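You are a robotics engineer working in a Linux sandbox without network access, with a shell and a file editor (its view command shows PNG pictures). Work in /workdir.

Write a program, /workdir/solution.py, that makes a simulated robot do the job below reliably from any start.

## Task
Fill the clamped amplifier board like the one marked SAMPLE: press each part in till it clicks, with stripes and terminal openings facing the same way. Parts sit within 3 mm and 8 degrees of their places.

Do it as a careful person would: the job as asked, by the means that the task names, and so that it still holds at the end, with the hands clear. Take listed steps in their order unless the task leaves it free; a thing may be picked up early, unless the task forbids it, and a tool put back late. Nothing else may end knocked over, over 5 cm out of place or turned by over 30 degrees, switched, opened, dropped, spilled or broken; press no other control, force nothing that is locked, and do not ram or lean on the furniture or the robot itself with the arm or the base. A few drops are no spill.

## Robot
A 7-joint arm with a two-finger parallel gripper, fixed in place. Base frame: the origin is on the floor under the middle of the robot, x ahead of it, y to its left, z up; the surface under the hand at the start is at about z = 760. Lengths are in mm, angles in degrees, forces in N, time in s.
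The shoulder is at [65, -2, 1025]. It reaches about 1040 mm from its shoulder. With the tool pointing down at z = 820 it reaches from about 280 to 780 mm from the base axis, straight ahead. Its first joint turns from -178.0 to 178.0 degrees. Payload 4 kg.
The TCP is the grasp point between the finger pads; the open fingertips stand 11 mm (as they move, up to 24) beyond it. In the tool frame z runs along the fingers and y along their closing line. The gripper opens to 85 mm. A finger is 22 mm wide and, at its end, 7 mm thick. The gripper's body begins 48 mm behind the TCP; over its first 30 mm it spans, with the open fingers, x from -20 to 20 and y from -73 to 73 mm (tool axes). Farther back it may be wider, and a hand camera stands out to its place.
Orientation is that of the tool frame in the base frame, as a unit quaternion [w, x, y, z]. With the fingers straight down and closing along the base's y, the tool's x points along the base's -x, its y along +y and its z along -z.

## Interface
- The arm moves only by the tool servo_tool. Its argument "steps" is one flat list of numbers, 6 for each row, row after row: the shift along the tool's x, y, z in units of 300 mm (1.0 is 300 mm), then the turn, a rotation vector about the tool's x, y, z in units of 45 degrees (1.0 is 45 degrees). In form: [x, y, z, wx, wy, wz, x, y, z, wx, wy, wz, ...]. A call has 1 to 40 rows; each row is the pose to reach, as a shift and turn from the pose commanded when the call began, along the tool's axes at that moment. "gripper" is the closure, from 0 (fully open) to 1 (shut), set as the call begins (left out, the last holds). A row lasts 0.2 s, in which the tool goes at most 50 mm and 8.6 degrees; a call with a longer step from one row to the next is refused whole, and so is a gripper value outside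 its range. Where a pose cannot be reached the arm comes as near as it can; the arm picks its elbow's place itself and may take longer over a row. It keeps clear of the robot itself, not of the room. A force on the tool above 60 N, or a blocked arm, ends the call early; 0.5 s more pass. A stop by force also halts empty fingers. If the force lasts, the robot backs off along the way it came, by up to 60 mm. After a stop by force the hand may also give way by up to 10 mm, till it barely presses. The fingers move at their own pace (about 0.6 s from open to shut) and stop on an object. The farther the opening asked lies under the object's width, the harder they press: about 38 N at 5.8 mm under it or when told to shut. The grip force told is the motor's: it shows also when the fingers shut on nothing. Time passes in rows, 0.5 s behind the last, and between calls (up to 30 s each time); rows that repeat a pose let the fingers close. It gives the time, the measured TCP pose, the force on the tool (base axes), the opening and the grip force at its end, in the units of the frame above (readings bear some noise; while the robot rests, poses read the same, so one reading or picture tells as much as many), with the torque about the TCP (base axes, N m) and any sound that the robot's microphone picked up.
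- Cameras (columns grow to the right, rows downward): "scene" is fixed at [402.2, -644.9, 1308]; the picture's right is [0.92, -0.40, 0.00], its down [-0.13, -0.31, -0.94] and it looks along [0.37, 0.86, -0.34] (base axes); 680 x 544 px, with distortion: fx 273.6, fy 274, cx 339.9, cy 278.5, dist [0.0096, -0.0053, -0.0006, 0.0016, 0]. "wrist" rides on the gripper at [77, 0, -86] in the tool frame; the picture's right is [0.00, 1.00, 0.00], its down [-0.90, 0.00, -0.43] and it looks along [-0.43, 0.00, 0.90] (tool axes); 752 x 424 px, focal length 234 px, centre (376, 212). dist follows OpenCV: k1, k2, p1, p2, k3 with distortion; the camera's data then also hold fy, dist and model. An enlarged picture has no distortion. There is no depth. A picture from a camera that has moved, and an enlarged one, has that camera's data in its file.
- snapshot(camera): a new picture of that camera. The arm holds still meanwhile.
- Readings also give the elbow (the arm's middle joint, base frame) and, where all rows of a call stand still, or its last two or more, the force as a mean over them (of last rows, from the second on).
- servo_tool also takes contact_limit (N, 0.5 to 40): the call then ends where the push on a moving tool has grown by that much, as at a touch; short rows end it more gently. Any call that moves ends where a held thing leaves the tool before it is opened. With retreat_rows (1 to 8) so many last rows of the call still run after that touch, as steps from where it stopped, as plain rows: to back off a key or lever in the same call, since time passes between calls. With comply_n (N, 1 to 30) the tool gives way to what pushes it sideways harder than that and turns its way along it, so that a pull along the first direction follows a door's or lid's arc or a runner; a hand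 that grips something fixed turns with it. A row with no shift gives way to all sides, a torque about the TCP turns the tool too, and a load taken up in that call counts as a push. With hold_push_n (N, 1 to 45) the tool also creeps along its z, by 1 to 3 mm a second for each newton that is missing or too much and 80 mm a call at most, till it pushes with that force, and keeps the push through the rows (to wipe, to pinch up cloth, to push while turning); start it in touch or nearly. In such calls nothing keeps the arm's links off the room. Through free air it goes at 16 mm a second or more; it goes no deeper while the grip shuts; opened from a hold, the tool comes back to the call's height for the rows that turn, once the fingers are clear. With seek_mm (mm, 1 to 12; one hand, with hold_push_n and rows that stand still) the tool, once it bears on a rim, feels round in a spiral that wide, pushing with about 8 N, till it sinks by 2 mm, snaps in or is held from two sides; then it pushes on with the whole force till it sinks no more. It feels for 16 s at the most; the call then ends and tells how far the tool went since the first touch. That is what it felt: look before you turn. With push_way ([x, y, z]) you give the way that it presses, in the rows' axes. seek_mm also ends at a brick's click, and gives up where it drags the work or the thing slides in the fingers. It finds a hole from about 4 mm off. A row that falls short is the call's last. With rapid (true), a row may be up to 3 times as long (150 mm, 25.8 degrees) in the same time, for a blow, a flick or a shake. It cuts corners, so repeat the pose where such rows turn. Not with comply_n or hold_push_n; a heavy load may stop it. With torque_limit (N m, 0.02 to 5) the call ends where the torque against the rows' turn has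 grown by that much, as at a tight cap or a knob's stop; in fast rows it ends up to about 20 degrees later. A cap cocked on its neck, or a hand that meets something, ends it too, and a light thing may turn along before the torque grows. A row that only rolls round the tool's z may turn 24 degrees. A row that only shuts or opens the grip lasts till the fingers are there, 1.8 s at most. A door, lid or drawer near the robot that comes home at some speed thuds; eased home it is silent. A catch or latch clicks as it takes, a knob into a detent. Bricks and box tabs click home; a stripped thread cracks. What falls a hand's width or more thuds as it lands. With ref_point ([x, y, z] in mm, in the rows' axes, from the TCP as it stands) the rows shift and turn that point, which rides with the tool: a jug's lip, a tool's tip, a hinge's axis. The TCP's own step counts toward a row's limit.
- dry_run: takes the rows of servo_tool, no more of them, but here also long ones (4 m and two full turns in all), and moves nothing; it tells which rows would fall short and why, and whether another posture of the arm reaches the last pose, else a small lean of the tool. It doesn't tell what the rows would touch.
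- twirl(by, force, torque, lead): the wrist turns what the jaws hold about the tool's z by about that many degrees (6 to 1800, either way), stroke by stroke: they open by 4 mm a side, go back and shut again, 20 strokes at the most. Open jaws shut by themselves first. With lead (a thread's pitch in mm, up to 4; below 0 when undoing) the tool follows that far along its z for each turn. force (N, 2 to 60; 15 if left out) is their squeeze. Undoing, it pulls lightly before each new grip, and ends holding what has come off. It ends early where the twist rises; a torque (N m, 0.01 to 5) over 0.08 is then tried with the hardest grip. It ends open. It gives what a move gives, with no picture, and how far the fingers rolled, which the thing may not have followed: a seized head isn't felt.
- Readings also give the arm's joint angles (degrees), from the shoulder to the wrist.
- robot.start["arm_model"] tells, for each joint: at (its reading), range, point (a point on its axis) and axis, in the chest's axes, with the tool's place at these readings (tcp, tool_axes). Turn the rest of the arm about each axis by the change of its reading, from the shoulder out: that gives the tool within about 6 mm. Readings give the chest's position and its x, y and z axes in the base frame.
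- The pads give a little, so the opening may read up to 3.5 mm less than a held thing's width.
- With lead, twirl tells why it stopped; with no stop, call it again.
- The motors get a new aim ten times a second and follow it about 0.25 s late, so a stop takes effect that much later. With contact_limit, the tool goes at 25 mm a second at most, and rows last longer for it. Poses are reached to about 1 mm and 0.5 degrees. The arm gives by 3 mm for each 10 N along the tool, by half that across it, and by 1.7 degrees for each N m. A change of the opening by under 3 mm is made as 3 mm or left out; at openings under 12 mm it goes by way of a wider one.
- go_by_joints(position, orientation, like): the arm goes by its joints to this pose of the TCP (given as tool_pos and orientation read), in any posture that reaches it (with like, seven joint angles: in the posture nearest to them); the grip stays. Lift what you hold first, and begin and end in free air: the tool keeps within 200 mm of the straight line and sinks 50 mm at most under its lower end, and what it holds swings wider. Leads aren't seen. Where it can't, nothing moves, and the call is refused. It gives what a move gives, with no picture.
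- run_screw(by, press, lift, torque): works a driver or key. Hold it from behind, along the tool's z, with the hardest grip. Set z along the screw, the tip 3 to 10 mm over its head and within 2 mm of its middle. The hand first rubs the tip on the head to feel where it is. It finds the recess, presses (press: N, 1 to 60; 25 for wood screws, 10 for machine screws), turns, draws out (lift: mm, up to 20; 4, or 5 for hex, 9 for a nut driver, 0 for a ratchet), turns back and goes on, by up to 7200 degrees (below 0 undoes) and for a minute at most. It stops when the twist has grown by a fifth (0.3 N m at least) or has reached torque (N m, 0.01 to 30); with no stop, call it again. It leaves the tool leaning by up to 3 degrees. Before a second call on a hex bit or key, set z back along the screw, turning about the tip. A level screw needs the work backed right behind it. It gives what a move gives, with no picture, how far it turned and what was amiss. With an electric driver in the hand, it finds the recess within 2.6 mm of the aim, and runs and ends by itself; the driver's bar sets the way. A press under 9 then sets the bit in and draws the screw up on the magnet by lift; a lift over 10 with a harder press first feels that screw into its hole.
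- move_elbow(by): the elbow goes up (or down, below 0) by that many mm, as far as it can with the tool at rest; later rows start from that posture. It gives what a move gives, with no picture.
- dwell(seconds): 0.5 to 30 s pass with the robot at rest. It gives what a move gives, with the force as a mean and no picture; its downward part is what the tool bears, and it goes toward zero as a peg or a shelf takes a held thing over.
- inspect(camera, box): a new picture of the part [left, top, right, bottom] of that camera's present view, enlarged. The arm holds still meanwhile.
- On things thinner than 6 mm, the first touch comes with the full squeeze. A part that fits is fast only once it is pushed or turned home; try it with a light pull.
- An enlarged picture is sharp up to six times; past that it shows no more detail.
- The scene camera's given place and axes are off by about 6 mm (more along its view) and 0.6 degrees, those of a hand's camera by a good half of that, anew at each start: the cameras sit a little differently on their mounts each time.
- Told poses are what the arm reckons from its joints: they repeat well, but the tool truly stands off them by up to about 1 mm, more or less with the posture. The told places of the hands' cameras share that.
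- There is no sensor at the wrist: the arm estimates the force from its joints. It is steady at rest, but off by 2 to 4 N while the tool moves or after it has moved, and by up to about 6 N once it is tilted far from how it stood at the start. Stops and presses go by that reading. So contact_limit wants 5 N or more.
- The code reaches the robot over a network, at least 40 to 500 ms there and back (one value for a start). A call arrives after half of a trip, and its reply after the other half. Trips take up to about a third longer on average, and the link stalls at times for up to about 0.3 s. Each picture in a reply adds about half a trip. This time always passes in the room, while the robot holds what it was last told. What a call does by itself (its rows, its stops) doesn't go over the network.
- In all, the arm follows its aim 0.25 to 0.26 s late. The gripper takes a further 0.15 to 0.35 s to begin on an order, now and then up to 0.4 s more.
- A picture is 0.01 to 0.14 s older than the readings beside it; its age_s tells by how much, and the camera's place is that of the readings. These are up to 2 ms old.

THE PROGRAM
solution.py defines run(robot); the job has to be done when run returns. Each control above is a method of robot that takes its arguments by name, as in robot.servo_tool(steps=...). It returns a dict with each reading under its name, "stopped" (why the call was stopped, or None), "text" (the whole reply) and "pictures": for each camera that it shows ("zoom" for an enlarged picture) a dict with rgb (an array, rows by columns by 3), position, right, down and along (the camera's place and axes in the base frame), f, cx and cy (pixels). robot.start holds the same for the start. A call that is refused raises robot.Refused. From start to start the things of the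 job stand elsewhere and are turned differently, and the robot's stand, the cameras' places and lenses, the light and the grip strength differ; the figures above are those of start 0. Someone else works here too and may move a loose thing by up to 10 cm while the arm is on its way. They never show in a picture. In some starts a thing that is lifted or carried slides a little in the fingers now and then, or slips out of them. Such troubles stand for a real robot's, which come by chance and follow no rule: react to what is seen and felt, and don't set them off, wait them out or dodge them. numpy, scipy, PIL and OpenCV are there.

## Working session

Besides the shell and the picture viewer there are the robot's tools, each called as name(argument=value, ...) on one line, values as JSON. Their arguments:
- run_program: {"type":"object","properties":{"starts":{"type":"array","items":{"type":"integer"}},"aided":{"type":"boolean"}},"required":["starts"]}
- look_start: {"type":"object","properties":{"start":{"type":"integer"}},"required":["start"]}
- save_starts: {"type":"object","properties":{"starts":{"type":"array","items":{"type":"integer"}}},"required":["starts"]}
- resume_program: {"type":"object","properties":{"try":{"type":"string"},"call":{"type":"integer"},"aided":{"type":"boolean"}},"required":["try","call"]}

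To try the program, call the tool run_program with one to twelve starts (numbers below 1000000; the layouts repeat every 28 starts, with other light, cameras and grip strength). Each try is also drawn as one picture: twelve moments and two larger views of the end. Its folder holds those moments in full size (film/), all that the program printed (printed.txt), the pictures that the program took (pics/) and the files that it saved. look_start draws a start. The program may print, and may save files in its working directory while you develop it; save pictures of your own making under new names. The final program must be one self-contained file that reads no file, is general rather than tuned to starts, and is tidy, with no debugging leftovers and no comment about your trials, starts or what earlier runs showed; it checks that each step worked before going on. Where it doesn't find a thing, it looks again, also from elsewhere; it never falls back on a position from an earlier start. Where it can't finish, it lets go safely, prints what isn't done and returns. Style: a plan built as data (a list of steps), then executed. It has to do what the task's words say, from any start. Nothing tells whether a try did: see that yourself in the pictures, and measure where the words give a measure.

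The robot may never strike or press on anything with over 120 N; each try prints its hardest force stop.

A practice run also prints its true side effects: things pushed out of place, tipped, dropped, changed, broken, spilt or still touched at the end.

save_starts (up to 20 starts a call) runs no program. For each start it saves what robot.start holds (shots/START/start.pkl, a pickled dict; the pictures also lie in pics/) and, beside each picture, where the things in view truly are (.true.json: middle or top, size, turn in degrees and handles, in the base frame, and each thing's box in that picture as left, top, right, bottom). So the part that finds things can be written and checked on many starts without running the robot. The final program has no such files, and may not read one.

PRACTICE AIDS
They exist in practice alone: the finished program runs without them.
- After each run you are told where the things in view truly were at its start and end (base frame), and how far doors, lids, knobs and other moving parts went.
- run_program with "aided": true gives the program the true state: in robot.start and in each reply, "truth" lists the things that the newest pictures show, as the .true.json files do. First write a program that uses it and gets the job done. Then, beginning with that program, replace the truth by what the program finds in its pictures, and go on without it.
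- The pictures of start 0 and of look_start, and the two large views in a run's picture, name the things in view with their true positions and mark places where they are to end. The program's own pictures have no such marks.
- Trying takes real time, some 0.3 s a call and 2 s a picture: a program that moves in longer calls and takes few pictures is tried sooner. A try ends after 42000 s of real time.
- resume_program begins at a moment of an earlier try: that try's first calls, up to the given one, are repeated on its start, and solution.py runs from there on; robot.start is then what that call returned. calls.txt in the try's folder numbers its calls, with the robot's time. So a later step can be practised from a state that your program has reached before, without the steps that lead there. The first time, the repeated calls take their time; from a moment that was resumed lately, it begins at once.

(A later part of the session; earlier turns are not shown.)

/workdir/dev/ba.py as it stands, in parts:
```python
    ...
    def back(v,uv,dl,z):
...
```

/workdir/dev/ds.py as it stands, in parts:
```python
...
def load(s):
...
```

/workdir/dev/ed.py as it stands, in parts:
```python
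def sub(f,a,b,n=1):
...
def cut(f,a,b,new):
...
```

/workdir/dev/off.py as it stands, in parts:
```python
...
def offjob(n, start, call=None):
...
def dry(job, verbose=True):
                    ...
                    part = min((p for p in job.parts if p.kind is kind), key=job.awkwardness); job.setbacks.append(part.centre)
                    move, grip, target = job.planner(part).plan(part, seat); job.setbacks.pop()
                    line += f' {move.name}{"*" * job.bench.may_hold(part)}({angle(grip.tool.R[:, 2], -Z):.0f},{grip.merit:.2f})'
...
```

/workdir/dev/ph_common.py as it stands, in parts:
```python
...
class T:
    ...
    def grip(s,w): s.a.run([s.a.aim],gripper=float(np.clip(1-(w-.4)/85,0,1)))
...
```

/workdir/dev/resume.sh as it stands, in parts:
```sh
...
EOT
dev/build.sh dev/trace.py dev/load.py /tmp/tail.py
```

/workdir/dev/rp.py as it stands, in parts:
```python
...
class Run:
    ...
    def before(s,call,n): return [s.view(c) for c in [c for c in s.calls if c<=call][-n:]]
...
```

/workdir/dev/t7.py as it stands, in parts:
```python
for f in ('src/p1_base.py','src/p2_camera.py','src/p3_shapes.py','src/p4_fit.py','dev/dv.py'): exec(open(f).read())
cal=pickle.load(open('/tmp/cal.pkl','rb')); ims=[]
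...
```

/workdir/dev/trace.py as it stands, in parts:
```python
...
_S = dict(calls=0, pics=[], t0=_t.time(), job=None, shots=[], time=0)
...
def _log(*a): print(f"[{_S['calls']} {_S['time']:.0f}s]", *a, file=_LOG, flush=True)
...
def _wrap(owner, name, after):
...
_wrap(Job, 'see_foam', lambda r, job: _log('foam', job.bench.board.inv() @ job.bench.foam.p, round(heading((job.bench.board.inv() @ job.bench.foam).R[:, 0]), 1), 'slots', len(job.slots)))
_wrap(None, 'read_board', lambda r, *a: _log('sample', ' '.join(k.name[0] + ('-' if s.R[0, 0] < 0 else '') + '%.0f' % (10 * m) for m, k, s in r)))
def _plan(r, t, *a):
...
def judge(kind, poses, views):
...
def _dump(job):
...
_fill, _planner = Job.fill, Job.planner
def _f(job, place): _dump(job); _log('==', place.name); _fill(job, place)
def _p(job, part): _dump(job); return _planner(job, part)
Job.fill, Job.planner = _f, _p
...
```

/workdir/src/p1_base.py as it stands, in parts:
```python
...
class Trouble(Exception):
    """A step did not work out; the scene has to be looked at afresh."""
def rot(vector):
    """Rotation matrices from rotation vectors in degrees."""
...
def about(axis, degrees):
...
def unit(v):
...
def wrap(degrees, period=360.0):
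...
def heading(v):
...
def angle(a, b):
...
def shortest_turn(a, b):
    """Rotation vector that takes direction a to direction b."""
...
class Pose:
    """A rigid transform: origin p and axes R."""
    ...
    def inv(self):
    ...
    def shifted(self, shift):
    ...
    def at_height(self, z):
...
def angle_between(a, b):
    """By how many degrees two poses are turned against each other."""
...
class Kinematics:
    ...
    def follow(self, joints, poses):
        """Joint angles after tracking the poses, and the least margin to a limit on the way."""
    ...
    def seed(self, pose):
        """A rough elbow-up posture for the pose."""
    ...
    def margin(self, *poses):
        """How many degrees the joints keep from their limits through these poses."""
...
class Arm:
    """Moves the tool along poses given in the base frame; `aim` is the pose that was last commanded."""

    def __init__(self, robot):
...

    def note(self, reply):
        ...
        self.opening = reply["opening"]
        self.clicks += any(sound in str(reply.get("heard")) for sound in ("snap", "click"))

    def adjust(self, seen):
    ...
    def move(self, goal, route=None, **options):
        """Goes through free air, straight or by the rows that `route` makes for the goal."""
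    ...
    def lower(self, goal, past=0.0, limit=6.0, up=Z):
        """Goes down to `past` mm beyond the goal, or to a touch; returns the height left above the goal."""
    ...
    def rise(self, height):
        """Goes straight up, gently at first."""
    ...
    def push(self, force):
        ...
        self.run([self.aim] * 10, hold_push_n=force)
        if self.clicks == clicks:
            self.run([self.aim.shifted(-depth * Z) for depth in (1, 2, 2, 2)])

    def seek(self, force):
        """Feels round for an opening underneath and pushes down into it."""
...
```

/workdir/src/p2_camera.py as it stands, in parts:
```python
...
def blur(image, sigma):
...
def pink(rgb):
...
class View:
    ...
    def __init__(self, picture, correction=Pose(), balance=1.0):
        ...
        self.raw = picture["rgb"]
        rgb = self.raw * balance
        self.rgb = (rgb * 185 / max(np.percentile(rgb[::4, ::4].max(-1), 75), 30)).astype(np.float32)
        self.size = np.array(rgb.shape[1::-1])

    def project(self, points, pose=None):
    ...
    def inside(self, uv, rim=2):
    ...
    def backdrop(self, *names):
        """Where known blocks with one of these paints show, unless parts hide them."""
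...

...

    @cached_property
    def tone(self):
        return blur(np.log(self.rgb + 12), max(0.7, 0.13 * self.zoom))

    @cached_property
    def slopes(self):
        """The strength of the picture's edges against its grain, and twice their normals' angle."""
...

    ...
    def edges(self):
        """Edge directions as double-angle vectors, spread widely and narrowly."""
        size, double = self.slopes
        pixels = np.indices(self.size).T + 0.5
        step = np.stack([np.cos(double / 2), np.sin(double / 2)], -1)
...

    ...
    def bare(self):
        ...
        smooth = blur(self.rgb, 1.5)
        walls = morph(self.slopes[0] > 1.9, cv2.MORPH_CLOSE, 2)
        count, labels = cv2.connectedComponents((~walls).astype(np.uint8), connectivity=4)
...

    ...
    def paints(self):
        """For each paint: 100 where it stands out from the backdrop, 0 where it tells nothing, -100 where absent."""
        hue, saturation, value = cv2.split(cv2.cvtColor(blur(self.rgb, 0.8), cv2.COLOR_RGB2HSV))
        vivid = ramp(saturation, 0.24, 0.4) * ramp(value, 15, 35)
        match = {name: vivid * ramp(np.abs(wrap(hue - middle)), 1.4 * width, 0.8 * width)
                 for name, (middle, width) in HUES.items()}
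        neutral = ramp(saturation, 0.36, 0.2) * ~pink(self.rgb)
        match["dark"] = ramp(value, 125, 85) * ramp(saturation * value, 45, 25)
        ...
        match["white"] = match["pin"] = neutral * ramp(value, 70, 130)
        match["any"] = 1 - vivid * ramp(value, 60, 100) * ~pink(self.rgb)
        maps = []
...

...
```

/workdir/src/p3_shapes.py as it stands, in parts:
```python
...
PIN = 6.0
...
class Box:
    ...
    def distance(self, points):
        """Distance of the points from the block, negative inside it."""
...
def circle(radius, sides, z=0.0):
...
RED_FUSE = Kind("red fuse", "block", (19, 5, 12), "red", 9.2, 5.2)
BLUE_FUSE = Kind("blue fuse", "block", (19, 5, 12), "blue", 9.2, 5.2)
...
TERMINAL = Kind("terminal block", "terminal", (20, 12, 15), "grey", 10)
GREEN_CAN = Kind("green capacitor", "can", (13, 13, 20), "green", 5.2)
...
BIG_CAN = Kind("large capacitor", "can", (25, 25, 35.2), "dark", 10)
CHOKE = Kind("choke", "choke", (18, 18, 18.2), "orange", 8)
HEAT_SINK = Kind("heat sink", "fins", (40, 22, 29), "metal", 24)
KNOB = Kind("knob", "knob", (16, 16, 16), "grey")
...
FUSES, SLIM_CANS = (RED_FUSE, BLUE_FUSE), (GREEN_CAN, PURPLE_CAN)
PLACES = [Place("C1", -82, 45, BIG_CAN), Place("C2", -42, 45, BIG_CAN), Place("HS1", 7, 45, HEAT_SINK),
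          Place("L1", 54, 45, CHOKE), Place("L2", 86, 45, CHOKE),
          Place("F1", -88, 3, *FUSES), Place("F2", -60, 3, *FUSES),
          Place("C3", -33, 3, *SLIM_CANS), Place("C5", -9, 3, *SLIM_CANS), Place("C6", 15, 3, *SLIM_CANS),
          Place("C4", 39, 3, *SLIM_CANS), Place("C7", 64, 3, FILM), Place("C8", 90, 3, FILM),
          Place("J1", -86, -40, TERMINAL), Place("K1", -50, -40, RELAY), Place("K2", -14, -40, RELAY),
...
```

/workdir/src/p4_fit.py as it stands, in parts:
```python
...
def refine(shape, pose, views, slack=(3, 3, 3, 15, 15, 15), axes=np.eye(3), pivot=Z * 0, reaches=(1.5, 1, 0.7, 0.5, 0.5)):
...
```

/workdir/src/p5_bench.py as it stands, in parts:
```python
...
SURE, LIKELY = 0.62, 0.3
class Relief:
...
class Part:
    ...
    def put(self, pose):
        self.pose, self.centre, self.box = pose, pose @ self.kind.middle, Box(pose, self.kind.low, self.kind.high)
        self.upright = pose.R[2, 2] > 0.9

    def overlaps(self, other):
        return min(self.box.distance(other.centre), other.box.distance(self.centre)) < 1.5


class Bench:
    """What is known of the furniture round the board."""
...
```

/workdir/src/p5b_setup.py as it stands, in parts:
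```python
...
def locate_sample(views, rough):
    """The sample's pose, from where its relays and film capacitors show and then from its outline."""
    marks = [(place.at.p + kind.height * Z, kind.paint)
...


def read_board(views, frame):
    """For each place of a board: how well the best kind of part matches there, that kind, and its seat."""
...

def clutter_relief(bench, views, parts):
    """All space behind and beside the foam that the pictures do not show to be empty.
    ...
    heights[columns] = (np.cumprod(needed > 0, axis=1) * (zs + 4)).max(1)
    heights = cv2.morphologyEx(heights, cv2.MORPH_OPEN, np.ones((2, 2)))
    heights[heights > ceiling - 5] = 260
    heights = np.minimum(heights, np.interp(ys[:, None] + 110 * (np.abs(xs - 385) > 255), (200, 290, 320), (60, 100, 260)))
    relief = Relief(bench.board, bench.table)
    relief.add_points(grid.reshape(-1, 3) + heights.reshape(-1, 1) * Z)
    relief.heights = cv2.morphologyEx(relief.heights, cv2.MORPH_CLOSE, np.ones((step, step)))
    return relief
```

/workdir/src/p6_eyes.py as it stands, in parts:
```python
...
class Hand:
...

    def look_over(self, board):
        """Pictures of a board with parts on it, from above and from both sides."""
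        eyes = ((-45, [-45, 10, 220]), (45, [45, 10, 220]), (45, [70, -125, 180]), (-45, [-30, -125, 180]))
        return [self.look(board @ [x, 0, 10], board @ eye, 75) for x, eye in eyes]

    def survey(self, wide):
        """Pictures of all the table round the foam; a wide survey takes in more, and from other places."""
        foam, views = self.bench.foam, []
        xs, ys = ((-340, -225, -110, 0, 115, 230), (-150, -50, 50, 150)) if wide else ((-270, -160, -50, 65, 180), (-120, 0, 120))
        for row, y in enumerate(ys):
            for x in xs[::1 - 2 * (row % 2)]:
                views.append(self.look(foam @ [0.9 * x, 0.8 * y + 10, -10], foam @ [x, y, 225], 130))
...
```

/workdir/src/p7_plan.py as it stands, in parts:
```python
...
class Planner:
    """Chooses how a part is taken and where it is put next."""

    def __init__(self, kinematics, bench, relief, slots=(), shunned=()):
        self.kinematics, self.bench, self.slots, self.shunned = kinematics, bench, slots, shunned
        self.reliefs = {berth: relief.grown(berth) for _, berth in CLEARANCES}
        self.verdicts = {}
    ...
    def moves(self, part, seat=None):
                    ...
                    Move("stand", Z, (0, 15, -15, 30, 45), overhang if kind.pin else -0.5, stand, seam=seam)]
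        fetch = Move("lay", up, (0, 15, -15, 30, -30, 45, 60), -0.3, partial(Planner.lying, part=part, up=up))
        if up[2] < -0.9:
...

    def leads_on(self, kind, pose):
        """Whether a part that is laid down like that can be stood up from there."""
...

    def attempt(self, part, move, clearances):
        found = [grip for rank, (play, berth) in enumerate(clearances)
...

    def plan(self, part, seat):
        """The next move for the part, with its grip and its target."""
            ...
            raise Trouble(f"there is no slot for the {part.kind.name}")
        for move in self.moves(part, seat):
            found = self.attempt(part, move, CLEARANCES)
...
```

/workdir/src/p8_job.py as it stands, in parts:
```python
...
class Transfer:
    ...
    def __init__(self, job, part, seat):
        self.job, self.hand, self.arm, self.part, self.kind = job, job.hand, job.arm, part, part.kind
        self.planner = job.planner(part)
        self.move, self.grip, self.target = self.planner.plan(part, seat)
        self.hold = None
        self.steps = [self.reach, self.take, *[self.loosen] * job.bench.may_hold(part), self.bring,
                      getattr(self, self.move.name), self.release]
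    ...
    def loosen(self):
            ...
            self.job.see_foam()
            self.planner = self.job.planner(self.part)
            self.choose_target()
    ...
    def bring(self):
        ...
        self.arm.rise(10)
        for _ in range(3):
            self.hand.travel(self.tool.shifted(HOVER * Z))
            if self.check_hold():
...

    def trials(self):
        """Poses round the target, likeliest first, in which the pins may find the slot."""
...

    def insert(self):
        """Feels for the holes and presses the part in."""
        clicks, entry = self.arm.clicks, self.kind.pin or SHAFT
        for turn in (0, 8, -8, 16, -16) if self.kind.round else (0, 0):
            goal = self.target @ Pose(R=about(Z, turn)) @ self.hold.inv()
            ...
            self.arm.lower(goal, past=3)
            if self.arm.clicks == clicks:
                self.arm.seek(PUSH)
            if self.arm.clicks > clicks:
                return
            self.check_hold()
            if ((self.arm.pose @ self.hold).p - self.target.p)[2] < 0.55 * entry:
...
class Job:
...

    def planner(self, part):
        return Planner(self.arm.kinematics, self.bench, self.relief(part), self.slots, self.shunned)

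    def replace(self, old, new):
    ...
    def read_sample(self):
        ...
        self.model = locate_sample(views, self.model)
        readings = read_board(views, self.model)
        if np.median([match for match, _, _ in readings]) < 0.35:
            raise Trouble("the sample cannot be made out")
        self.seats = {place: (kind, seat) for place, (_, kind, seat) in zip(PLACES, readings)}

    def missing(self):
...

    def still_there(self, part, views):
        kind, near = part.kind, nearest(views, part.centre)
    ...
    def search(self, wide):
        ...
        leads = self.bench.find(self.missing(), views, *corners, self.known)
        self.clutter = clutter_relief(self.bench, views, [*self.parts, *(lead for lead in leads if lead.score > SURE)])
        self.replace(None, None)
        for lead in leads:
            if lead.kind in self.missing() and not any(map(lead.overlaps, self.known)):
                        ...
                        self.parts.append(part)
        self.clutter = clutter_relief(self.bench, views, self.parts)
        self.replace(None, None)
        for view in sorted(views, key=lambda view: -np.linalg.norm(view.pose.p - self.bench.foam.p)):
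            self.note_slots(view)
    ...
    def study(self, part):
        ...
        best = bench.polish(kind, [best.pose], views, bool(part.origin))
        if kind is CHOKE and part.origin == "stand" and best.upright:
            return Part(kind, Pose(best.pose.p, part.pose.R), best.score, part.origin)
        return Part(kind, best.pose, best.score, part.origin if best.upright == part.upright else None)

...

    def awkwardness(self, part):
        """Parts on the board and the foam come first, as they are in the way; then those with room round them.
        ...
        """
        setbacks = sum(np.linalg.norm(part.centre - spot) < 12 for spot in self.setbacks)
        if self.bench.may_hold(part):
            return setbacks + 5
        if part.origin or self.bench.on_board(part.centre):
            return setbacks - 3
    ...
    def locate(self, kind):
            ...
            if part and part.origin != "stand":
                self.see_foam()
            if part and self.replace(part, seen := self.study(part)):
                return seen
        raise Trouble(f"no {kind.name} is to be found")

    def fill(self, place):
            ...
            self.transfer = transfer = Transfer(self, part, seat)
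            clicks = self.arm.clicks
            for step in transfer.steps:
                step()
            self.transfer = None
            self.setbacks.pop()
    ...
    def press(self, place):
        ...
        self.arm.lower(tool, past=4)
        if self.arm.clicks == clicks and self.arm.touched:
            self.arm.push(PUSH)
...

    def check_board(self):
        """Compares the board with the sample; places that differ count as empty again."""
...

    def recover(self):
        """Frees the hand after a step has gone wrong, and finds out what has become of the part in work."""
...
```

```bash
cd /workdir
cat > /tmp/e.py <<'E'
exec(open('/workdir/dev/ed.py').read())
# sounds
sub('src/p1_base.py','''        self.clicks += any(sound in str(reply.get("heard")) for sound in ("snap", "click"))
''','''        heard = str(reply.get("heard"))
        self.clicks += heard.count("snap") + heard.count("click") - heard.count("pop")
''')
sub('src/p1_base.py','''    """Moves the tool along poses given in the base frame; `aim` is the pose that was last commanded."""
''','''    """Moves the tool along poses given in the base frame.

    `aim` is the pose that was last commanded; `clicks` counts the parts heard to go home, less those that came out.
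    """
''')
sub('src/p1_base.py','if self.clicks == clicks:','if self.clicks <= clicks:')
# memory
sub('src/p2_camera.py','''        rgb = self.raw * balance
        self.rgb = (rgb * 185 / max(np.percentile(rgb[::4, ::4].max(-1), 75), 30)).astype(np.float32)
        self.size = np.array(rgb.shape[1::-1])
''','''        self.gain = np.float32(balance * 185 / max(np.percentile((self.raw[::4, ::4] * balance).max(-1), 75), 30))
        self.size = np.array(self.raw.shape[1::-1])

    @property
    def rgb(self):
        return self.raw * self.gain
''')
sub('src/p2_camera.py','''    @cached_property
    def slopes(self):''','''    def slopes(self):''')
sub('src/p2_camera.py','size, double = self.slopes\n','size, double = self.slopes()\n')
sub('src/p2_camera.py','self.slopes[0]','self.slopes()[0]')
sub('src/p2_camera.py','''        hue, saturation, value = cv2.split(cv2.cvtColor(blur(self.rgb, 0.8), cv2.COLOR_RGB2HSV))
''','''        hue, saturation, value = cv2.split(cv2.cvtColor(blur(self.rgb, 0.8), cv2.COLOR_RGB2HSV))
        foamless = ~pink(self.rgb)
''')
sub('src/p2_camera.py','0.2) * ~pink(self.rgb)','0.2) * foamless')
sub('src/p2_camera.py','100) * ~pink(self.rgb)','100) * foamless')
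# clutter
cut('src/p5b_setup.py','def clutter_relief','    heights = cv2.morphologyEx(heights, cv2.MORPH_OPEN','''def clutter_relief(bench, views, parts, before):
    """All space behind and beside the foam that neither these pictures nor earlier ones show to be empty.

    The things that lie about near the work are low; the tall ones stand farther back.
    """
    step, ceiling = 3, 150
    xs, ys = np.arange(-330, 700, step), np.arange(bench.edge + 8, 400, step)
    grid = bench.base @ np.stack(np.broadcast_arrays(xs, ys[:, None], 0.0), -1)
    beyond = bench.foam.inv() @ grid - [*np.divide(FOAM_SIZE, 2), 0]
    solid = (beyond[..., :2].max(-1) > 6) & ((ys[:, None] > 80) | (xs > 150))
    for part in parts:
        solid &= part.box.distance(grid * [1, 1, 0] + part.centre * Z) > 5
    heights = np.zeros(solid.shape, np.float32)
    masks = [view.bare & ~view.backdrop("hand") for view in views]
    for z in range(2, ceiling, 5):
        points, votes = grid[solid] + z * Z, 0
        for view, mask in zip(views, masks):
            uv = view.project(points)
            u, v = np.clip(uv, 0, view.size - 1).astype(int).T
            votes += view.inside(uv) & mask[v, u]
        solid[solid] = votes < (2 if z < 40 else 1)
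        heights[solid] = z + 4
''')
sub('src/p5b_setup.py','''    heights = np.minimum(heights, np.interp(ys[:, None] + 110 * (np.abs(xs - 385) > 255), (200, 290, 320), (60, 100, 260)))
''','''    back = ys[:, None] + 110 * (np.abs(xs - 385) > 255)
    heights = np.minimum(heights, np.interp(back, (200, 290, 320), (60, 100, 260)))
''')
sub('src/p5b_setup.py','''np.ones((step, step)))
    return relief''','''np.ones((step, step)))
    return Relief(bench.board, np.minimum(relief.heights, before.heights)) if before else relief''')
cut('src/p5b_setup.py','def read_board','def clutter_relief','''def read_place(views, frame, place):
    """Evidence, match, kind and seat for each way in which a place of a board may be filled, likeliest first."""
    options = []
    for kind, turn in product(place.kinds, (0, 180) if place.kinds[0].keyed else (0,)):
        seat = place.at @ Pose(R=about(Z, turn))
        pose = refine(kind.fine, frame @ seat, views, (1.5, 1.5, 1, 0.01, 0.01, 0.01))[0]
        evidence, match = judge(kind, [pose], views)
        options.append((evidence[0], match[0], kind, seat))
    return sorted(options, key=lambda option: -option[0])


''')
# eyes
cut('src/p6_eyes.py','    def look_over','    def survey','''    def look_over(self, board):
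        """Pictures of a board with parts on it, from above and from the front."""
        sights = (([-55, 10, 10], [-50, 20, 220]), ([45, 5, 10], [45, 15, 220]),
                  ([20, -20, 10], [45, -135, 170]), ([-70, -20, 10], [-55, -135, 170]))
        return [self.look(board @ target, board @ eye, 80) for target, eye in sights]

    def look_round(self, point):
        """Pictures of what lies about a point, from four sides."""
        return [self.look(point, point + offset, 110) for offset in circle(90, 4, 200)]

''')
sub('src/p6_eyes.py','''        xs, ys = ((-340, -225, -110, 0, 115, 230), (-150, -50, 50, 150)) if wide else ((-270, -160, -50, 65, 180), (-120, 0, 120))
        for row, y in enumerate(ys):''','''        xs = (-340, -225, -110, 0, 115, 230) if wide else (-270, -160, -50, 65, 180)
        for row, y in enumerate((-150, -50, 50, 150) if wide else (-120, 0, 120)):''')
# planner
sub('src/p7_plan.py','''    """Chooses how a part is taken and where it is put next."""

    def __init__(self, kinematics, bench, relief, slots=(), shunned=()):
        self.kinematics, self.bench, self.slots, self.shunned = kinematics, bench, slots, shunned
''','''    """Chooses how a part is taken and where it is put next, on the way to its seat."""

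    def __init__(self, kinematics, bench, relief, slots, shunned, seat):
        self.kinematics, self.bench, self.slots, self.shunned, self.seat = kinematics, bench, slots, shunned, seat
''')
cut('src/p7_plan.py','    @cached_property\n    def free_spots','        fetch = Move(','''    def free_round(self, points, radius, berth):
        """Whether the foam is bare on a circle round each point."""
        return self.reliefs[berth].at(points[..., None, :] + circle(radius, 24)).max(-1) < points[..., 2] + 1

    @cached_property
    def free_spots(self):
        """Some points on the foam, well apart; best are those with room round them and no slot near."""
        foam, chosen = self.bench.foam, []
        spots = foam @ np.array([[x, y, 0] for x in range(-84, 85, 12) for y in range(-60, 49, 4)])
        room = sum(self.free_round(spots, radius, 6) for radius in range(0, 50, 10))
        gap = np.min([np.linalg.norm(spots - middle, axis=1) for middle, _ in self.slots] or [22], 0).clip(0, 22)
        for spot in spots[np.argsort(0.04 * np.linalg.norm(spots - foam.p, axis=1) - 10 * room - gap)]:
            if len(chosen) < 8 and all(np.linalg.norm(spot - other) > 30 for other in chosen):
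                chosen.append(spot)
        return chosen

    def standing(self, kind, leave=None, roomy=False):
        """Poses in which the part can stand on the foam, with its pins in a slot other than the one it is to leave."""
        foam = self.bench.foam
        if not kind.pin:
            return [Pose(spot, about(Z, yaw)) for spot in self.free_spots[:4] for yaw in range(0, 360, 30)]
        slots = [(length - kind.spacing - kind.pin_width, middle) for middle, length in self.slots
                 if (leave is None or np.linalg.norm((middle - leave)[:2]) > 10)
                 and (not roomy or all(self.free_round(middle, radius, 2) for radius in (14, 21, 28)))]
        slots.sort(key=lambda slot: 0.01 * np.linalg.norm(slot[1] - foam.p) - min(slot[0], 4))
        return [Pose(middle, foam.R @ about(Z, turn)) for play, middle in slots for turn in (0, 180)
                if play > (0.5 if kind in FUSES else 1)]

    def lying(self, part, up):
        """Poses in which the part lies on the foam with that direction up, best with its pins away from the robot."""
        kind, R = part.kind, rot(shortest_turn(up, Z))
        for spot, turn in product(self.free_spots, (25, -25, 50, -50, 0, 80, -80, 110, -110, 150, -150)):
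            turned = about(Z, heading(spot) + turn - heading(-R[:, 2])) @ R
            yield Pose(self.bench.drop(kind, turned[None], spot[None])[0], turned)

    def moves(self, part):
        """What can be done with the part as it is, best first."""
        kind, bench = part.kind, self.bench
        up = bench.settled(kind, part.pose).R[2]
        stand = partial(Planner.standing, kind=kind, leave=part.centre if part.upright else None, roomy=part.blind)
        if part.upright:
            seam, overhang = (bench.foam.R[:, 1], -0.5) if bench.may_hold(part) else (None, -3)
            if part.blind:
                return [Move("stand", Z, (0,), overhang, stand, seam=seam)]
            turns = (0,) if kind.keyed else range(0, 360, 180 if kind.pin else 30)
            seats = [bench.board @ self.seat @ Pose(R=about(Z, turn)) for turn in turns]
            return [Move("insert", Z, (0,) if kind.pin else (0, 15, -15), overhang, lambda _: seats, 0.3, seam),
                    Move("stand", Z, (0, 15, -15, 30, 45), overhang if kind.pin else -0.5, stand, seam=seam)]
''')
cut('src/p7_plan.py','    def leads_on','    def attempt','''    def leads_on(self, kind, pose, origin):
        """Whether a part that is laid down like that can be stood up, or one that is stood like that be inserted."""
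        if origin == "insert" or (abs(pose.R[2, 2]) > 0.5 if origin == "lay" else not kind.pin):
            return True
        key = pose.p.tobytes() + pose.R.tobytes()
        if key not in self.verdicts:
            part = Part(kind, pose, origin=origin)
            self.verdicts[key] = self.attempt(part, self.moves(part)[0], CLEARANCES[:1 if origin == "lay" else 3])
        return self.verdicts[key]

    def target(self, kind, move, width, hold):
        """Where a part that is held like that can go."""
        for target in move.targets(self):
            if self.leads_on(kind, target, move.name) and self.fits(kind, move, width, hold, target):
                return target
        return None

''')
sub('src/p7_plan.py','def plan(self, part, seat):','def plan(self, part):')
sub('src/p7_plan.py','self.moves(part, seat):','self.moves(part):')
sub('src/p5_bench.py','''        self.upright = pose.R[2, 2] > 0.9
''','''        self.upright = pose.R[2, 2] > 0.9

    @property
    def blind(self):
        """Whether nothing tells which way its pins stand."""
        return self.kind is CHOKE and self.upright and self.origin != "stand"
''')
# transfer
sub('src/p8_job.py','''        self.planner = job.planner(part)
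        self.move, self.grip, self.target = self.planner.plan(part, seat)
''','''        self.planner = job.planner(part, seat)
        self.move, self.grip, self.target = self.planner.plan(part)
''')
sub('src/p8_job.py','self.job.planner(self.part)','self.job.planner(self.part, self.planner.seat)')
cut('src/p8_job.py','    def trials(self)','    def insert(self)','''    def trials(self, gap):
        """Tool poses round the planned one, likeliest first, in which the pins may find the slot."""
        step = 0.8 if self.kind in FUSES else 1.5
        if self.part.blind:
            alongs, turns, doubt, count = (0,), np.arange(-90, 90, 11.25), 25, 64
        else:
            alongs, turns, doubt, count = (0, step, -step), range(-36, 37, 12), 12 if self.kind.round else 1, 24
        options = sorted(product(alongs, (0, 0.9, -0.9, 1.8, -1.8, 2.7, -2.7), turns),
                         key=lambda option: np.linalg.norm([option[0] / 0.8, option[1], wrap(option[2], 90) / doubt]))
        for along, across, turn in options[:count if self.kind.round else 15]:
            for flip in (0, 180) if self.part.blind else (0,):
                goal = self.target @ Pose([along, across, 0], about(Z, turn + flip)) @ self.hold.inv()
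                if self.planner.has_room(goal.shifted((gap + 1) * Z), self.grip.width, 1) and self.planner.reachable(goal):
                    yield goal
                    break

    def stand(self):
        """Lets the pins into the slot: they are in if they go all the way, or well deeper than beside it."""
        if not self.kind.pin:
            return self.lay()
        gap = release_gap(self.kind, self.target, self.tool, self.grip.width)
        goals, touches, deep = list(self.trials(gap)), [], max(1.2, gap + 0.3)
        while goals:
            goal = goals.pop(0)
            self.arm.move(goal.shifted(8.5 * Z))
            left = self.arm.lower(goal, past=1 - gap, limit=5)
            if left < deep:
                return
            if left > PIN + 2:
                break
            self.arm.rise(4)
            deep = max(deep, min(left - 2, 3.2))
            goals[:0] = [earlier for height, earlier in touches if height < deep]
            touches = [touch for touch in [*touches, (left, goal)] if touch[0] >= deep]
        raise Trouble(f"the pins of the {self.kind.name} do not find the slot")

''')
sub('src/p8_job.py','''            if self.arm.clicks == clicks:
                self.arm.seek(PUSH)
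            if self.arm.clicks > clicks:
                return
''','''            if self.arm.clicks <= clicks:
                self.arm.seek(PUSH)
            if self.arm.clicks > clicks:
                self.arm.run([self.arm.aim.shifted(-0.7 * Z)])
                return
''')
# job
sub('src/p8_job.py','''    def planner(self, part):
        return Planner(self.arm.kinematics, self.bench, self.relief(part), self.slots, self.shunned)
''','''    def planner(self, part, seat=None):
        return Planner(self.arm.kinematics, self.bench, self.relief(part), self.slots, self.shunned, seat)
''')
sub('src/p8_job.py','''        readings = read_board(views, self.model)
        if np.median([match for match, _, _ in readings]) < 0.35:
            raise Trouble("the sample cannot be made out")
        self.seats = {place: (kind, seat) for place, (_, kind, seat) in zip(PLACES, readings)}
''','''        readings = {place: read_place(views, self.model, place)[0] for place in PLACES}
        if np.median([match for _, match, _, _ in readings.values()]) < 0.35:
            raise Trouble("the sample cannot be made out")
        self.seats = {place: (kind, seat) for place, (_, _, kind, seat) in readings.items()}
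''')
sub('src/p8_job.py','''        self.clutter = clutter_relief(self.bench, views, [*self.parts, *(lead for lead in leads if lead.score > SURE)])
        self.replace(None, None)
''','''        clutter = self.clutter
        self.note_clutter(views, clutter, [lead for lead in leads if lead.score > SURE])
''')
sub('src/p8_job.py','''        self.clutter = clutter_relief(self.bench, views, self.parts)
        self.replace(None, None)
''','''        self.note_clutter(views, clutter)
''')
sub('src/p8_job.py','''    def still_there(''','''    def note_clutter(self, views, before, leads=()):
        self.clutter = clutter_relief(self.bench, views, [*self.parts, *leads], before)
        self.replace(None, None)

    def still_there(''')
sub('src/p8_job.py','''        if kind is CHOKE and part.origin == "stand" and best.upright:
            return Part(kind, Pose(best.pose.p, part.pose.R), best.score, part.origin)
''','''        if kind is CHOKE and best.upright:
            R = part.pose.R if part.origin == "stand" else bench.foam.R @ about(Z, 90)
            best.put(Pose(best.pose.p, rot(shortest_turn(R[:, 2], best.pose.R[:, 2])) @ R))
''')
sub('src/p8_job.py','''        setbacks = sum(np.linalg.norm(part.centre - spot) < 12 for spot in self.setbacks)
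        if self.bench.may_hold(part):
            return setbacks + 5
''','''        setbacks = self.setbacks_of(part)
        if self.bench.may_hold(part):
            return setbacks + 5 + part.blind
''')
sub('src/p8_job.py','''    def awkwardness(''','''    def setbacks_of(self, part):
        return sum(np.linalg.norm(part.centre - spot) < 12 for spot in self.setbacks)

    def awkwardness(''')
sub('src/p8_job.py','''                self.see_foam()
            if part and self.replace''','''                self.see_foam()
            if part and self.setbacks_of(part) and not self.bench.on_foam(part.centre):
                self.note_clutter(self.hand.look_round(part.centre), self.clutter)
            if part and self.replace''')
sub('src/p8_job.py','''            clicks = self.arm.clicks
            for step in transfer.steps:
                step()
''','''            for step in transfer.steps:
                step()
''')
sub('src/p8_job.py','''                if self.arm.clicks == clicks:
                    self.silent.add(place)''','''                if self.arm.clicks <= transfer.clicks:
                    self.silent.add(place)''')
sub('src/p8_job.py','''        self.hold = None
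        self.steps''','''        self.hold = self.clicks = None
        self.steps''')
sub('src/p8_job.py','''        clicks, entry = self.arm.clicks, self.kind.pin or SHAFT
''','''        self.clicks, entry = self.arm.clicks, self.kind.pin or SHAFT
''')
sub('src/p8_job.py','''            if self.arm.clicks <= clicks:
                self.arm.seek(PUSH)
            if self.arm.clicks > clicks:''','''            if self.arm.clicks <= self.clicks:
                self.arm.seek(PUSH)
            if self.arm.clicks > self.clicks:''')
sub('src/p8_job.py','if self.arm.clicks == clicks and self.arm.touched:','if self.arm.clicks <= clicks and self.arm.touched:')
cut('src/p8_job.py','    def check_board','    def recover','''    def press_home(self):
        """While a click is missing, presses the parts once more, beginning with those that stayed silent."""
        for place in sorted(self.fitted, key=lambda place: place not in self.silent):
            if self.arm.clicks < len(self.fitted):
                self.press(place)

    def check_board(self):
        """Compares the board with the sample; places that clearly differ count as empty again."""
        views = self.hand.look_over(self.bench.board)
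        for place in list(self.fitted):
            wanted_kind, wanted_seat = self.seats[place]
            options = read_place(views, self.bench.board, place)
            if not any(kind is wanted_kind and angle_between(seat, wanted_seat) < 90
                       and match > 0.15 and evidence >= options[0][0] - 0.2 * abs(options[0][0])
                       for evidence, match, kind, seat in options):
                del self.fitted[place]

''')
cut('src/p8_job.py','        for _ in range(3):\n            plan = [',None,'''        for _ in range(4):
            plan = [(f"fit {place.name}", partial(job.fill, place)) for place in job.order()]
            if plan:
                execute(job, plan + [("check the board", job.check_board)])
        execute(job, [("press all parts home", job.press_home)])
    job.recover()
    empty = [place.name for place in PLACES if place not in job.fitted]
    if empty:
        print("not done, still empty: " + ", ".join(empty))
    if job.arm.clicks < len(job.fitted):
        print(f"not done: {len(job.fitted) - job.arm.clicks} of the fitted parts did not click")
    elif not empty:
        print("all parts have clicked in")
''')
# dev
sub('dev/trace.py','''_wrap(None, 'read_board', lambda r, *a: _log('sample', ' '.join(k.name[0] + ('-' if s.R[0, 0] < 0 else '') + '%.0f' % (10 * m) for m, k, s in r)))''',
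'''def _rp(r, views, frame, place):
    _S['rp'] = _S.get('rp', '') + f" {place.name}:{r[0][2].name[0]}{'-' * int(r[0][3].R[0, 0] < 0)}{10 * r[0][1]:.0f}" + (f"/{100 * (1 - r[1][0] / r[0][0]):.0f}" if len(r) > 1 else '')
_wrap(None, 'read_place', _rp)
for _n in ('read_sample', 'check_board'): _wrap(Job, _n, lambda r, job: _log('sample', _S.pop('rp', ''), 'fitted', len(job.fitted), 'clicks', job.arm.clicks))''')
sub('dev/trace.py','def _p(job, part): _dump(job); return _planner(job, part)','def _p(job, part, seat=None): _dump(job); return _planner(job, part, seat)')
sub('dev/trace.py','CAP = 8','CAP = 14')
sub('dev/off.py','job.planner(part).plan(part, seat)','job.planner(part, seat).plan(part)')
E
python /tmp/e.py; cat > /tmp/a.py <<'E'
exec(open('/workdir/dev/off.py').read())
import sys
for st,call in [((17,697),(22,1234)),((22,None),(6,None))][int(sys.argv[1])]:
    print(st,call); job=offjob(25,st,call); print(dry(job))
E
(timeout 550 python /tmp/a.py 0 > /tmp/o0 2>&1 &  timeout 550 python /tmp/a.py 1 > /tmp/o1 2>&1; wait); cat /tmp/o0 /tmp/o1 | sed 's/capacitor/cap/; s/ tilt / t/; s/  */ /g' | cut -c1-130
```

```text
17 697
0 F1 red fuse [-139. -124. -12.] t90: lay(0,0.73) stand(60,-0.07) insert(0,0.73) 6s
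0 C8 film cap [-88. -85. 7.] t0: insert*(0,0.33) 1s
0 J2 terminal block [56. 25. 8.] t0: insert*(0,0.32) 1s
0 F2 blue fuse [-95. -24. 5.] t3: insert*(3,0.78) 1s
0 C4 green cap [ 87. -24. 10.] t5: stand*(5,0.91) insert(0,0.87) 25s
0 K2 relay [-20. -0. 6.] t2: stand*(15,0.67) insert(0,0.81) 3s
0 L2 choke [ 52. -21. 9.] t0: stand*(0,0.91) insert(0,0.84) 3s
[]
22 1234
0 C8 film cap [ 47. -25. 8.] t0: stand(0,0.70) insert(0,0.80) 2s
0 F1 red fuse [123. 100. -11.] t90: lay(15,0.25) stand(64,-0.02) insert(0,0.73) 5s
0 HS1 heat sink [40. 7. 15.] t0: stand*(15,0.74) insert(0,0.63) 3s
0 K2 relay [-21. -2. 6.] t1: stand*(15,0.62) insert(0,0.81) 3s
[]
22 None
0 VOL knob [-104. 69. 6.] t0: insert(0,0.85) 4s
0 C7 film cap [ 121. -152. -9.] t90: lay(0,0.87) stand(64,0.22) insert(0,0.80) 5s
0 C8 film cap [ 30. -133. -9.] t90: lay(0,0.87) stand(64,0.22) insert(0,0.80) 5s
0 C5 purple cap [ 173. -130. -8.] t90: stand(64,0.37) insert(0,0.87) 3s
0 J1 terminal block [163. -62. -8.] t90: lay(0,0.90) stand(64,0.23) insert(0,0.80) 5s
0 C1 large cap [162. 23. -2.] t90: lay(15,0.68) stand(45,0.31) insert(0,0.93) 11s
0 J2 terminal block [162. 87. -8.] t90: lay(30,0.05) stand(60,0.20) insert(0,0.80) 9s
0 K1 relay [205. -83. -6.] t90: lay(0,0.63) stand(64,0.35) insert(0,0.81) 6s
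0 K2 relay [-132. -107. -6.] t90: lay(0,0.80) stand(64,0.35) insert(0,0.81) 6s
0 C3 green cap [ -72. -110. -8.] t90: stand(64,0.32) insert(0,0.87) 3s
0 C2 large cap [-133. 93. -3.] t90: lay(0,0.57) stand(45,0.30) insert(0,0.93) 10s
0 L1 choke [-172. -101. -5.] t90: lay(0,0.92) stand(64,0.26) insert(0,0.84) 7s
0 L2 choke [ 46. 103. -5.] t90: lay(15,0.45) stand(64,0.27) insert(0,0.84) 6s
0 C4 green cap [137. -6. -8.] t89: lay(0,0.60) stand(64,0.38) insert(0,0.87) 8s
0 BASS knob [132. 59. -6.] t90: lay(15,0.71) stand(64,0.40) insert(0,0.83) 8s
0 C6 purple cap [-128. -9. -8.] t90: lay(0,0.42) stand(45,0.24) insert(0,0.87) 7s
0 F2 blue fuse [218. 72. -12.] t90: FAIL there is no room to take the blue fuse 3s
0 F1 red fuse [120. 101. -11.] t90: lay(15,0.26) stand(60,-0.07) insert(0,0.33) 5s
0 HS1 heat sink [40. 7. 15.] t0: stand*(15,0.74) insert(0,0.63) 3s
1 F2 blue fuse [218. 72. -12.] t90: FAIL there is no room to take the blue fuse 3s
2 F2 blue fuse [218. 72. -12.] t90: FAIL there is no room to take the blue fuse 4s
['blue fuse [218. 72. -12.] t90: FAIL there is no room to take the blue fuse']
6 None
0 K1 relay [ -64. -131. -6.] t90: lay(0,0.92) stand(55,0.25) insert(0,0.81) 7s
0 VOL knob [ 80. -140. -7.] t0: insert(0,0.86) 5s
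0 C3 green cap [ -19. -124. -8.] t90: stand(50,0.33) insert(0,0.87) 2s
0 C7 film cap [ 24. -120. -9.] t90: lay(0,0.85) stand(64,0.12) insert(0,0.80) 7s
0 J1 terminal block [-191. -125. -8.] t90: lay(0,0.90) stand(64,0.13) insert(0,0.80) 9s
0 L1 choke [158. 27. -6.] t90: lay(0,0.95) stand(50,0.39) insert(0,0.84) 6s
0 C5 purple cap [169. -77. -8.] t90: stand(55,0.34) insert(0,0.87) 2s
0 J2 terminal block [231. -12. -8.] t90: lay(0,0.64) stand(64,0.13) insert(0,0.80) 9s
0 HS1 heat sink [154. 80. -3.] t90: lay(0,0.33) stand(60,0.30) insert(0,0.63) 5s
0 C4 green cap [ 64. -101. -8.] t90: stand(64,0.20) insert(0,0.87) 2s
0 C6 purple cap [-194. 101. -8.] t89: lay(15,0.42) stand(50,0.30) insert(0,0.87) 6s
0 C1 large cap [-58. 110. -2.] t90: lay(0,0.28) stand(50,0.45) insert(0,0.73) 11s
0 BASS knob [-158. -94. -7.] t1: insert(0,0.70) 4s
0 C8 film cap [-133. -49. -9.] t90: lay(0,0.38) stand(64,0.12) insert(0,0.80) 6s
0 C2 large cap [-130. 64. -2.] t91: lay(1,0.50) stand(50,0.45) insert(0,0.93) 6s
0 F2 blue fuse [155. -23. -12.] t90: lay(0,0.71) stand(64,-0.02) insert(0,0.73) 5s
0 F1 red fuse [228. 32. -11.] t90: lay(0,0.74) stand(64,-0.02) insert(0,0.73) 6s
0 K2 relay [ -6. -44. 8.] t0: stand*(30,0.58) insert(0,0.81) 4s
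0 L2 choke [-41. -34. 8.] t0: stand*(0,0.80) insert(0,0.84) 3s
[]
```

```bash
cd /workdir && cat > /tmp/a.py <<'E'
import json,glob,numpy as np
o=[]
for s in range(28):
    T={}
    for f in glob.glob(f'/workdir/shots/{s}/pics/*.true.json'):
        d=json.load(open(f)); d=d if isinstance(d,list) else d.get('things',d)
        for t in d:
            if 'centre' in t: T[(t['name'],tuple(t['centre']))]=t
    o+=[(round(np.hypot(*t['centre'][:2])),s,t['name'].split()[-1][:5]) for t in T.values()]
o.sort(); print(o[-22:], o[:5])
exec(open('/workdir/dev/off.py').read())
job=offjob(25,22); part=[p for p in job.parts if p.kind is BLUE_FUSE][0]; pl=job.planner(part,job.seats[PLACES[6]][1]); K=job.arm.kinematics
mv=pl.moves(part)[-1]
for g in sorted(grips(part,mv,pl.reliefs[3],3,0),key=lambda g:-g.merit):
    t=g.tool; up=t.at_height(865); j,m=K.follow(K.seed(t),[t]); 
    if m>-20: print(round(g.merit,2),round(angle(t.R[:,2],-Z)),'out',(t.R[:,2]@unit(t.p*[1,1,0])).round(2),round(m),K.margin(t,up).round(),j.round())
E
timeout 300 python /tmp/a.py
```

```text
[(788, 17, 'block'), (789, 3, 'capac'), (789, 14, 'capac'), (789, 27, 'sink'), (790, 5, 'capac'), (790, 7, 'capac'), (801, 21, 'capac'), (807, 26, 'fuse'), (810, 22, 'fuse'), (814, 15, 'sink'), (818, 27, 'fuse'), (820, 7, 'capac'), (824, 22, 'block'), (825, 1, 'fuse'), (825, 27, 'capac'), (830, 7, 'sink'), (833, 1, 'choke'), (837, 3, 'capac'), (841, 1, 'sink'), (847, 22, 'fuse'), (874, 5, 'block'), (876, 7, 'capac')] [(404, 18, 'fuse'), (412, 23, 'sink'), (418, 23, 'relay'), (425, 18, 'relay'), (429, 23, 'capac')]
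```

```bash
cd /workdir && cat > /tmp/a.py <<'E'
exec(open('/workdir/dev/off.py').read())
job=offjob(25,22); b=job.bench; job.clutter=Relief(b.board,b.table); job.parts=[]
w=int(sys.argv[1])
for kind in [[RED_FUSE,GREEN_CAN,BIG_CAN],[HEAT_SINK,TERMINAL,CHOKE,KNOB]][w]:
    seat=next(s for k,s in job.seats.values() if k is kind); o=''
    for yaw in range(0,360,30):
        R=about(Z,yaw+7)@about(X,90); c=about(Z,7)@[885,0,0]; part=Part(kind,Pose(b.drop(kind,R[None],c[None])[0],R)); job.parts=[part]
        try: m,g,t=job.planner(part,seat).plan(part); o+=f' {m.name[0]}{angle(g.tool.R[:,2],-Z):.0f}/{g.merit:.1f}'
        except Trouble: o+=' FAIL'
    print(kind.name,o,flush=True)
E
(timeout 550 python /tmp/a.py 0 > /tmp/o0 2>&1 &  timeout 550 python /tmp/a.py 1 > /tmp/o1 2>&1; wait); cat /tmp/o0 /tmp/o1
```

```text
red fuse  FAIL FAIL l30/0.1 l30/0.1 l30/0.1 FAIL FAIL FAIL l30/0.1 l30/0.1 l30/0.1 FAIL
green capacitor  FAIL FAIL FAIL FAIL FAIL FAIL FAIL FAIL FAIL FAIL FAIL FAIL
large capacitor  FAIL FAIL l30/0.6 l30/0.6 l30/0.6 FAIL FAIL FAIL s55/0.5 l30/0.6 l30/0.6 FAIL
heat sink  FAIL FAIL l30/0.5 l30/0.5 l30/0.5 FAIL FAIL FAIL s55/0.4 l30/0.5 l30/0.5 FAIL
terminal block  FAIL FAIL l30/0.5 l30/0.5 l30/0.5 FAIL FAIL FAIL l30/0.5 l30/0.5 l30/0.5 FAIL
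choke  FAIL FAIL l30/0.7 l30/0.7 l30/0.7 FAIL FAIL FAIL l30/0.7 l30/0.7 l30/0.7 FAIL
knob  FAIL FAIL l30/0.7 l30/0.7 l30/0.7 FAIL FAIL FAIL s50/0.3 l30/0.7 s50/0.3 FAIL
```

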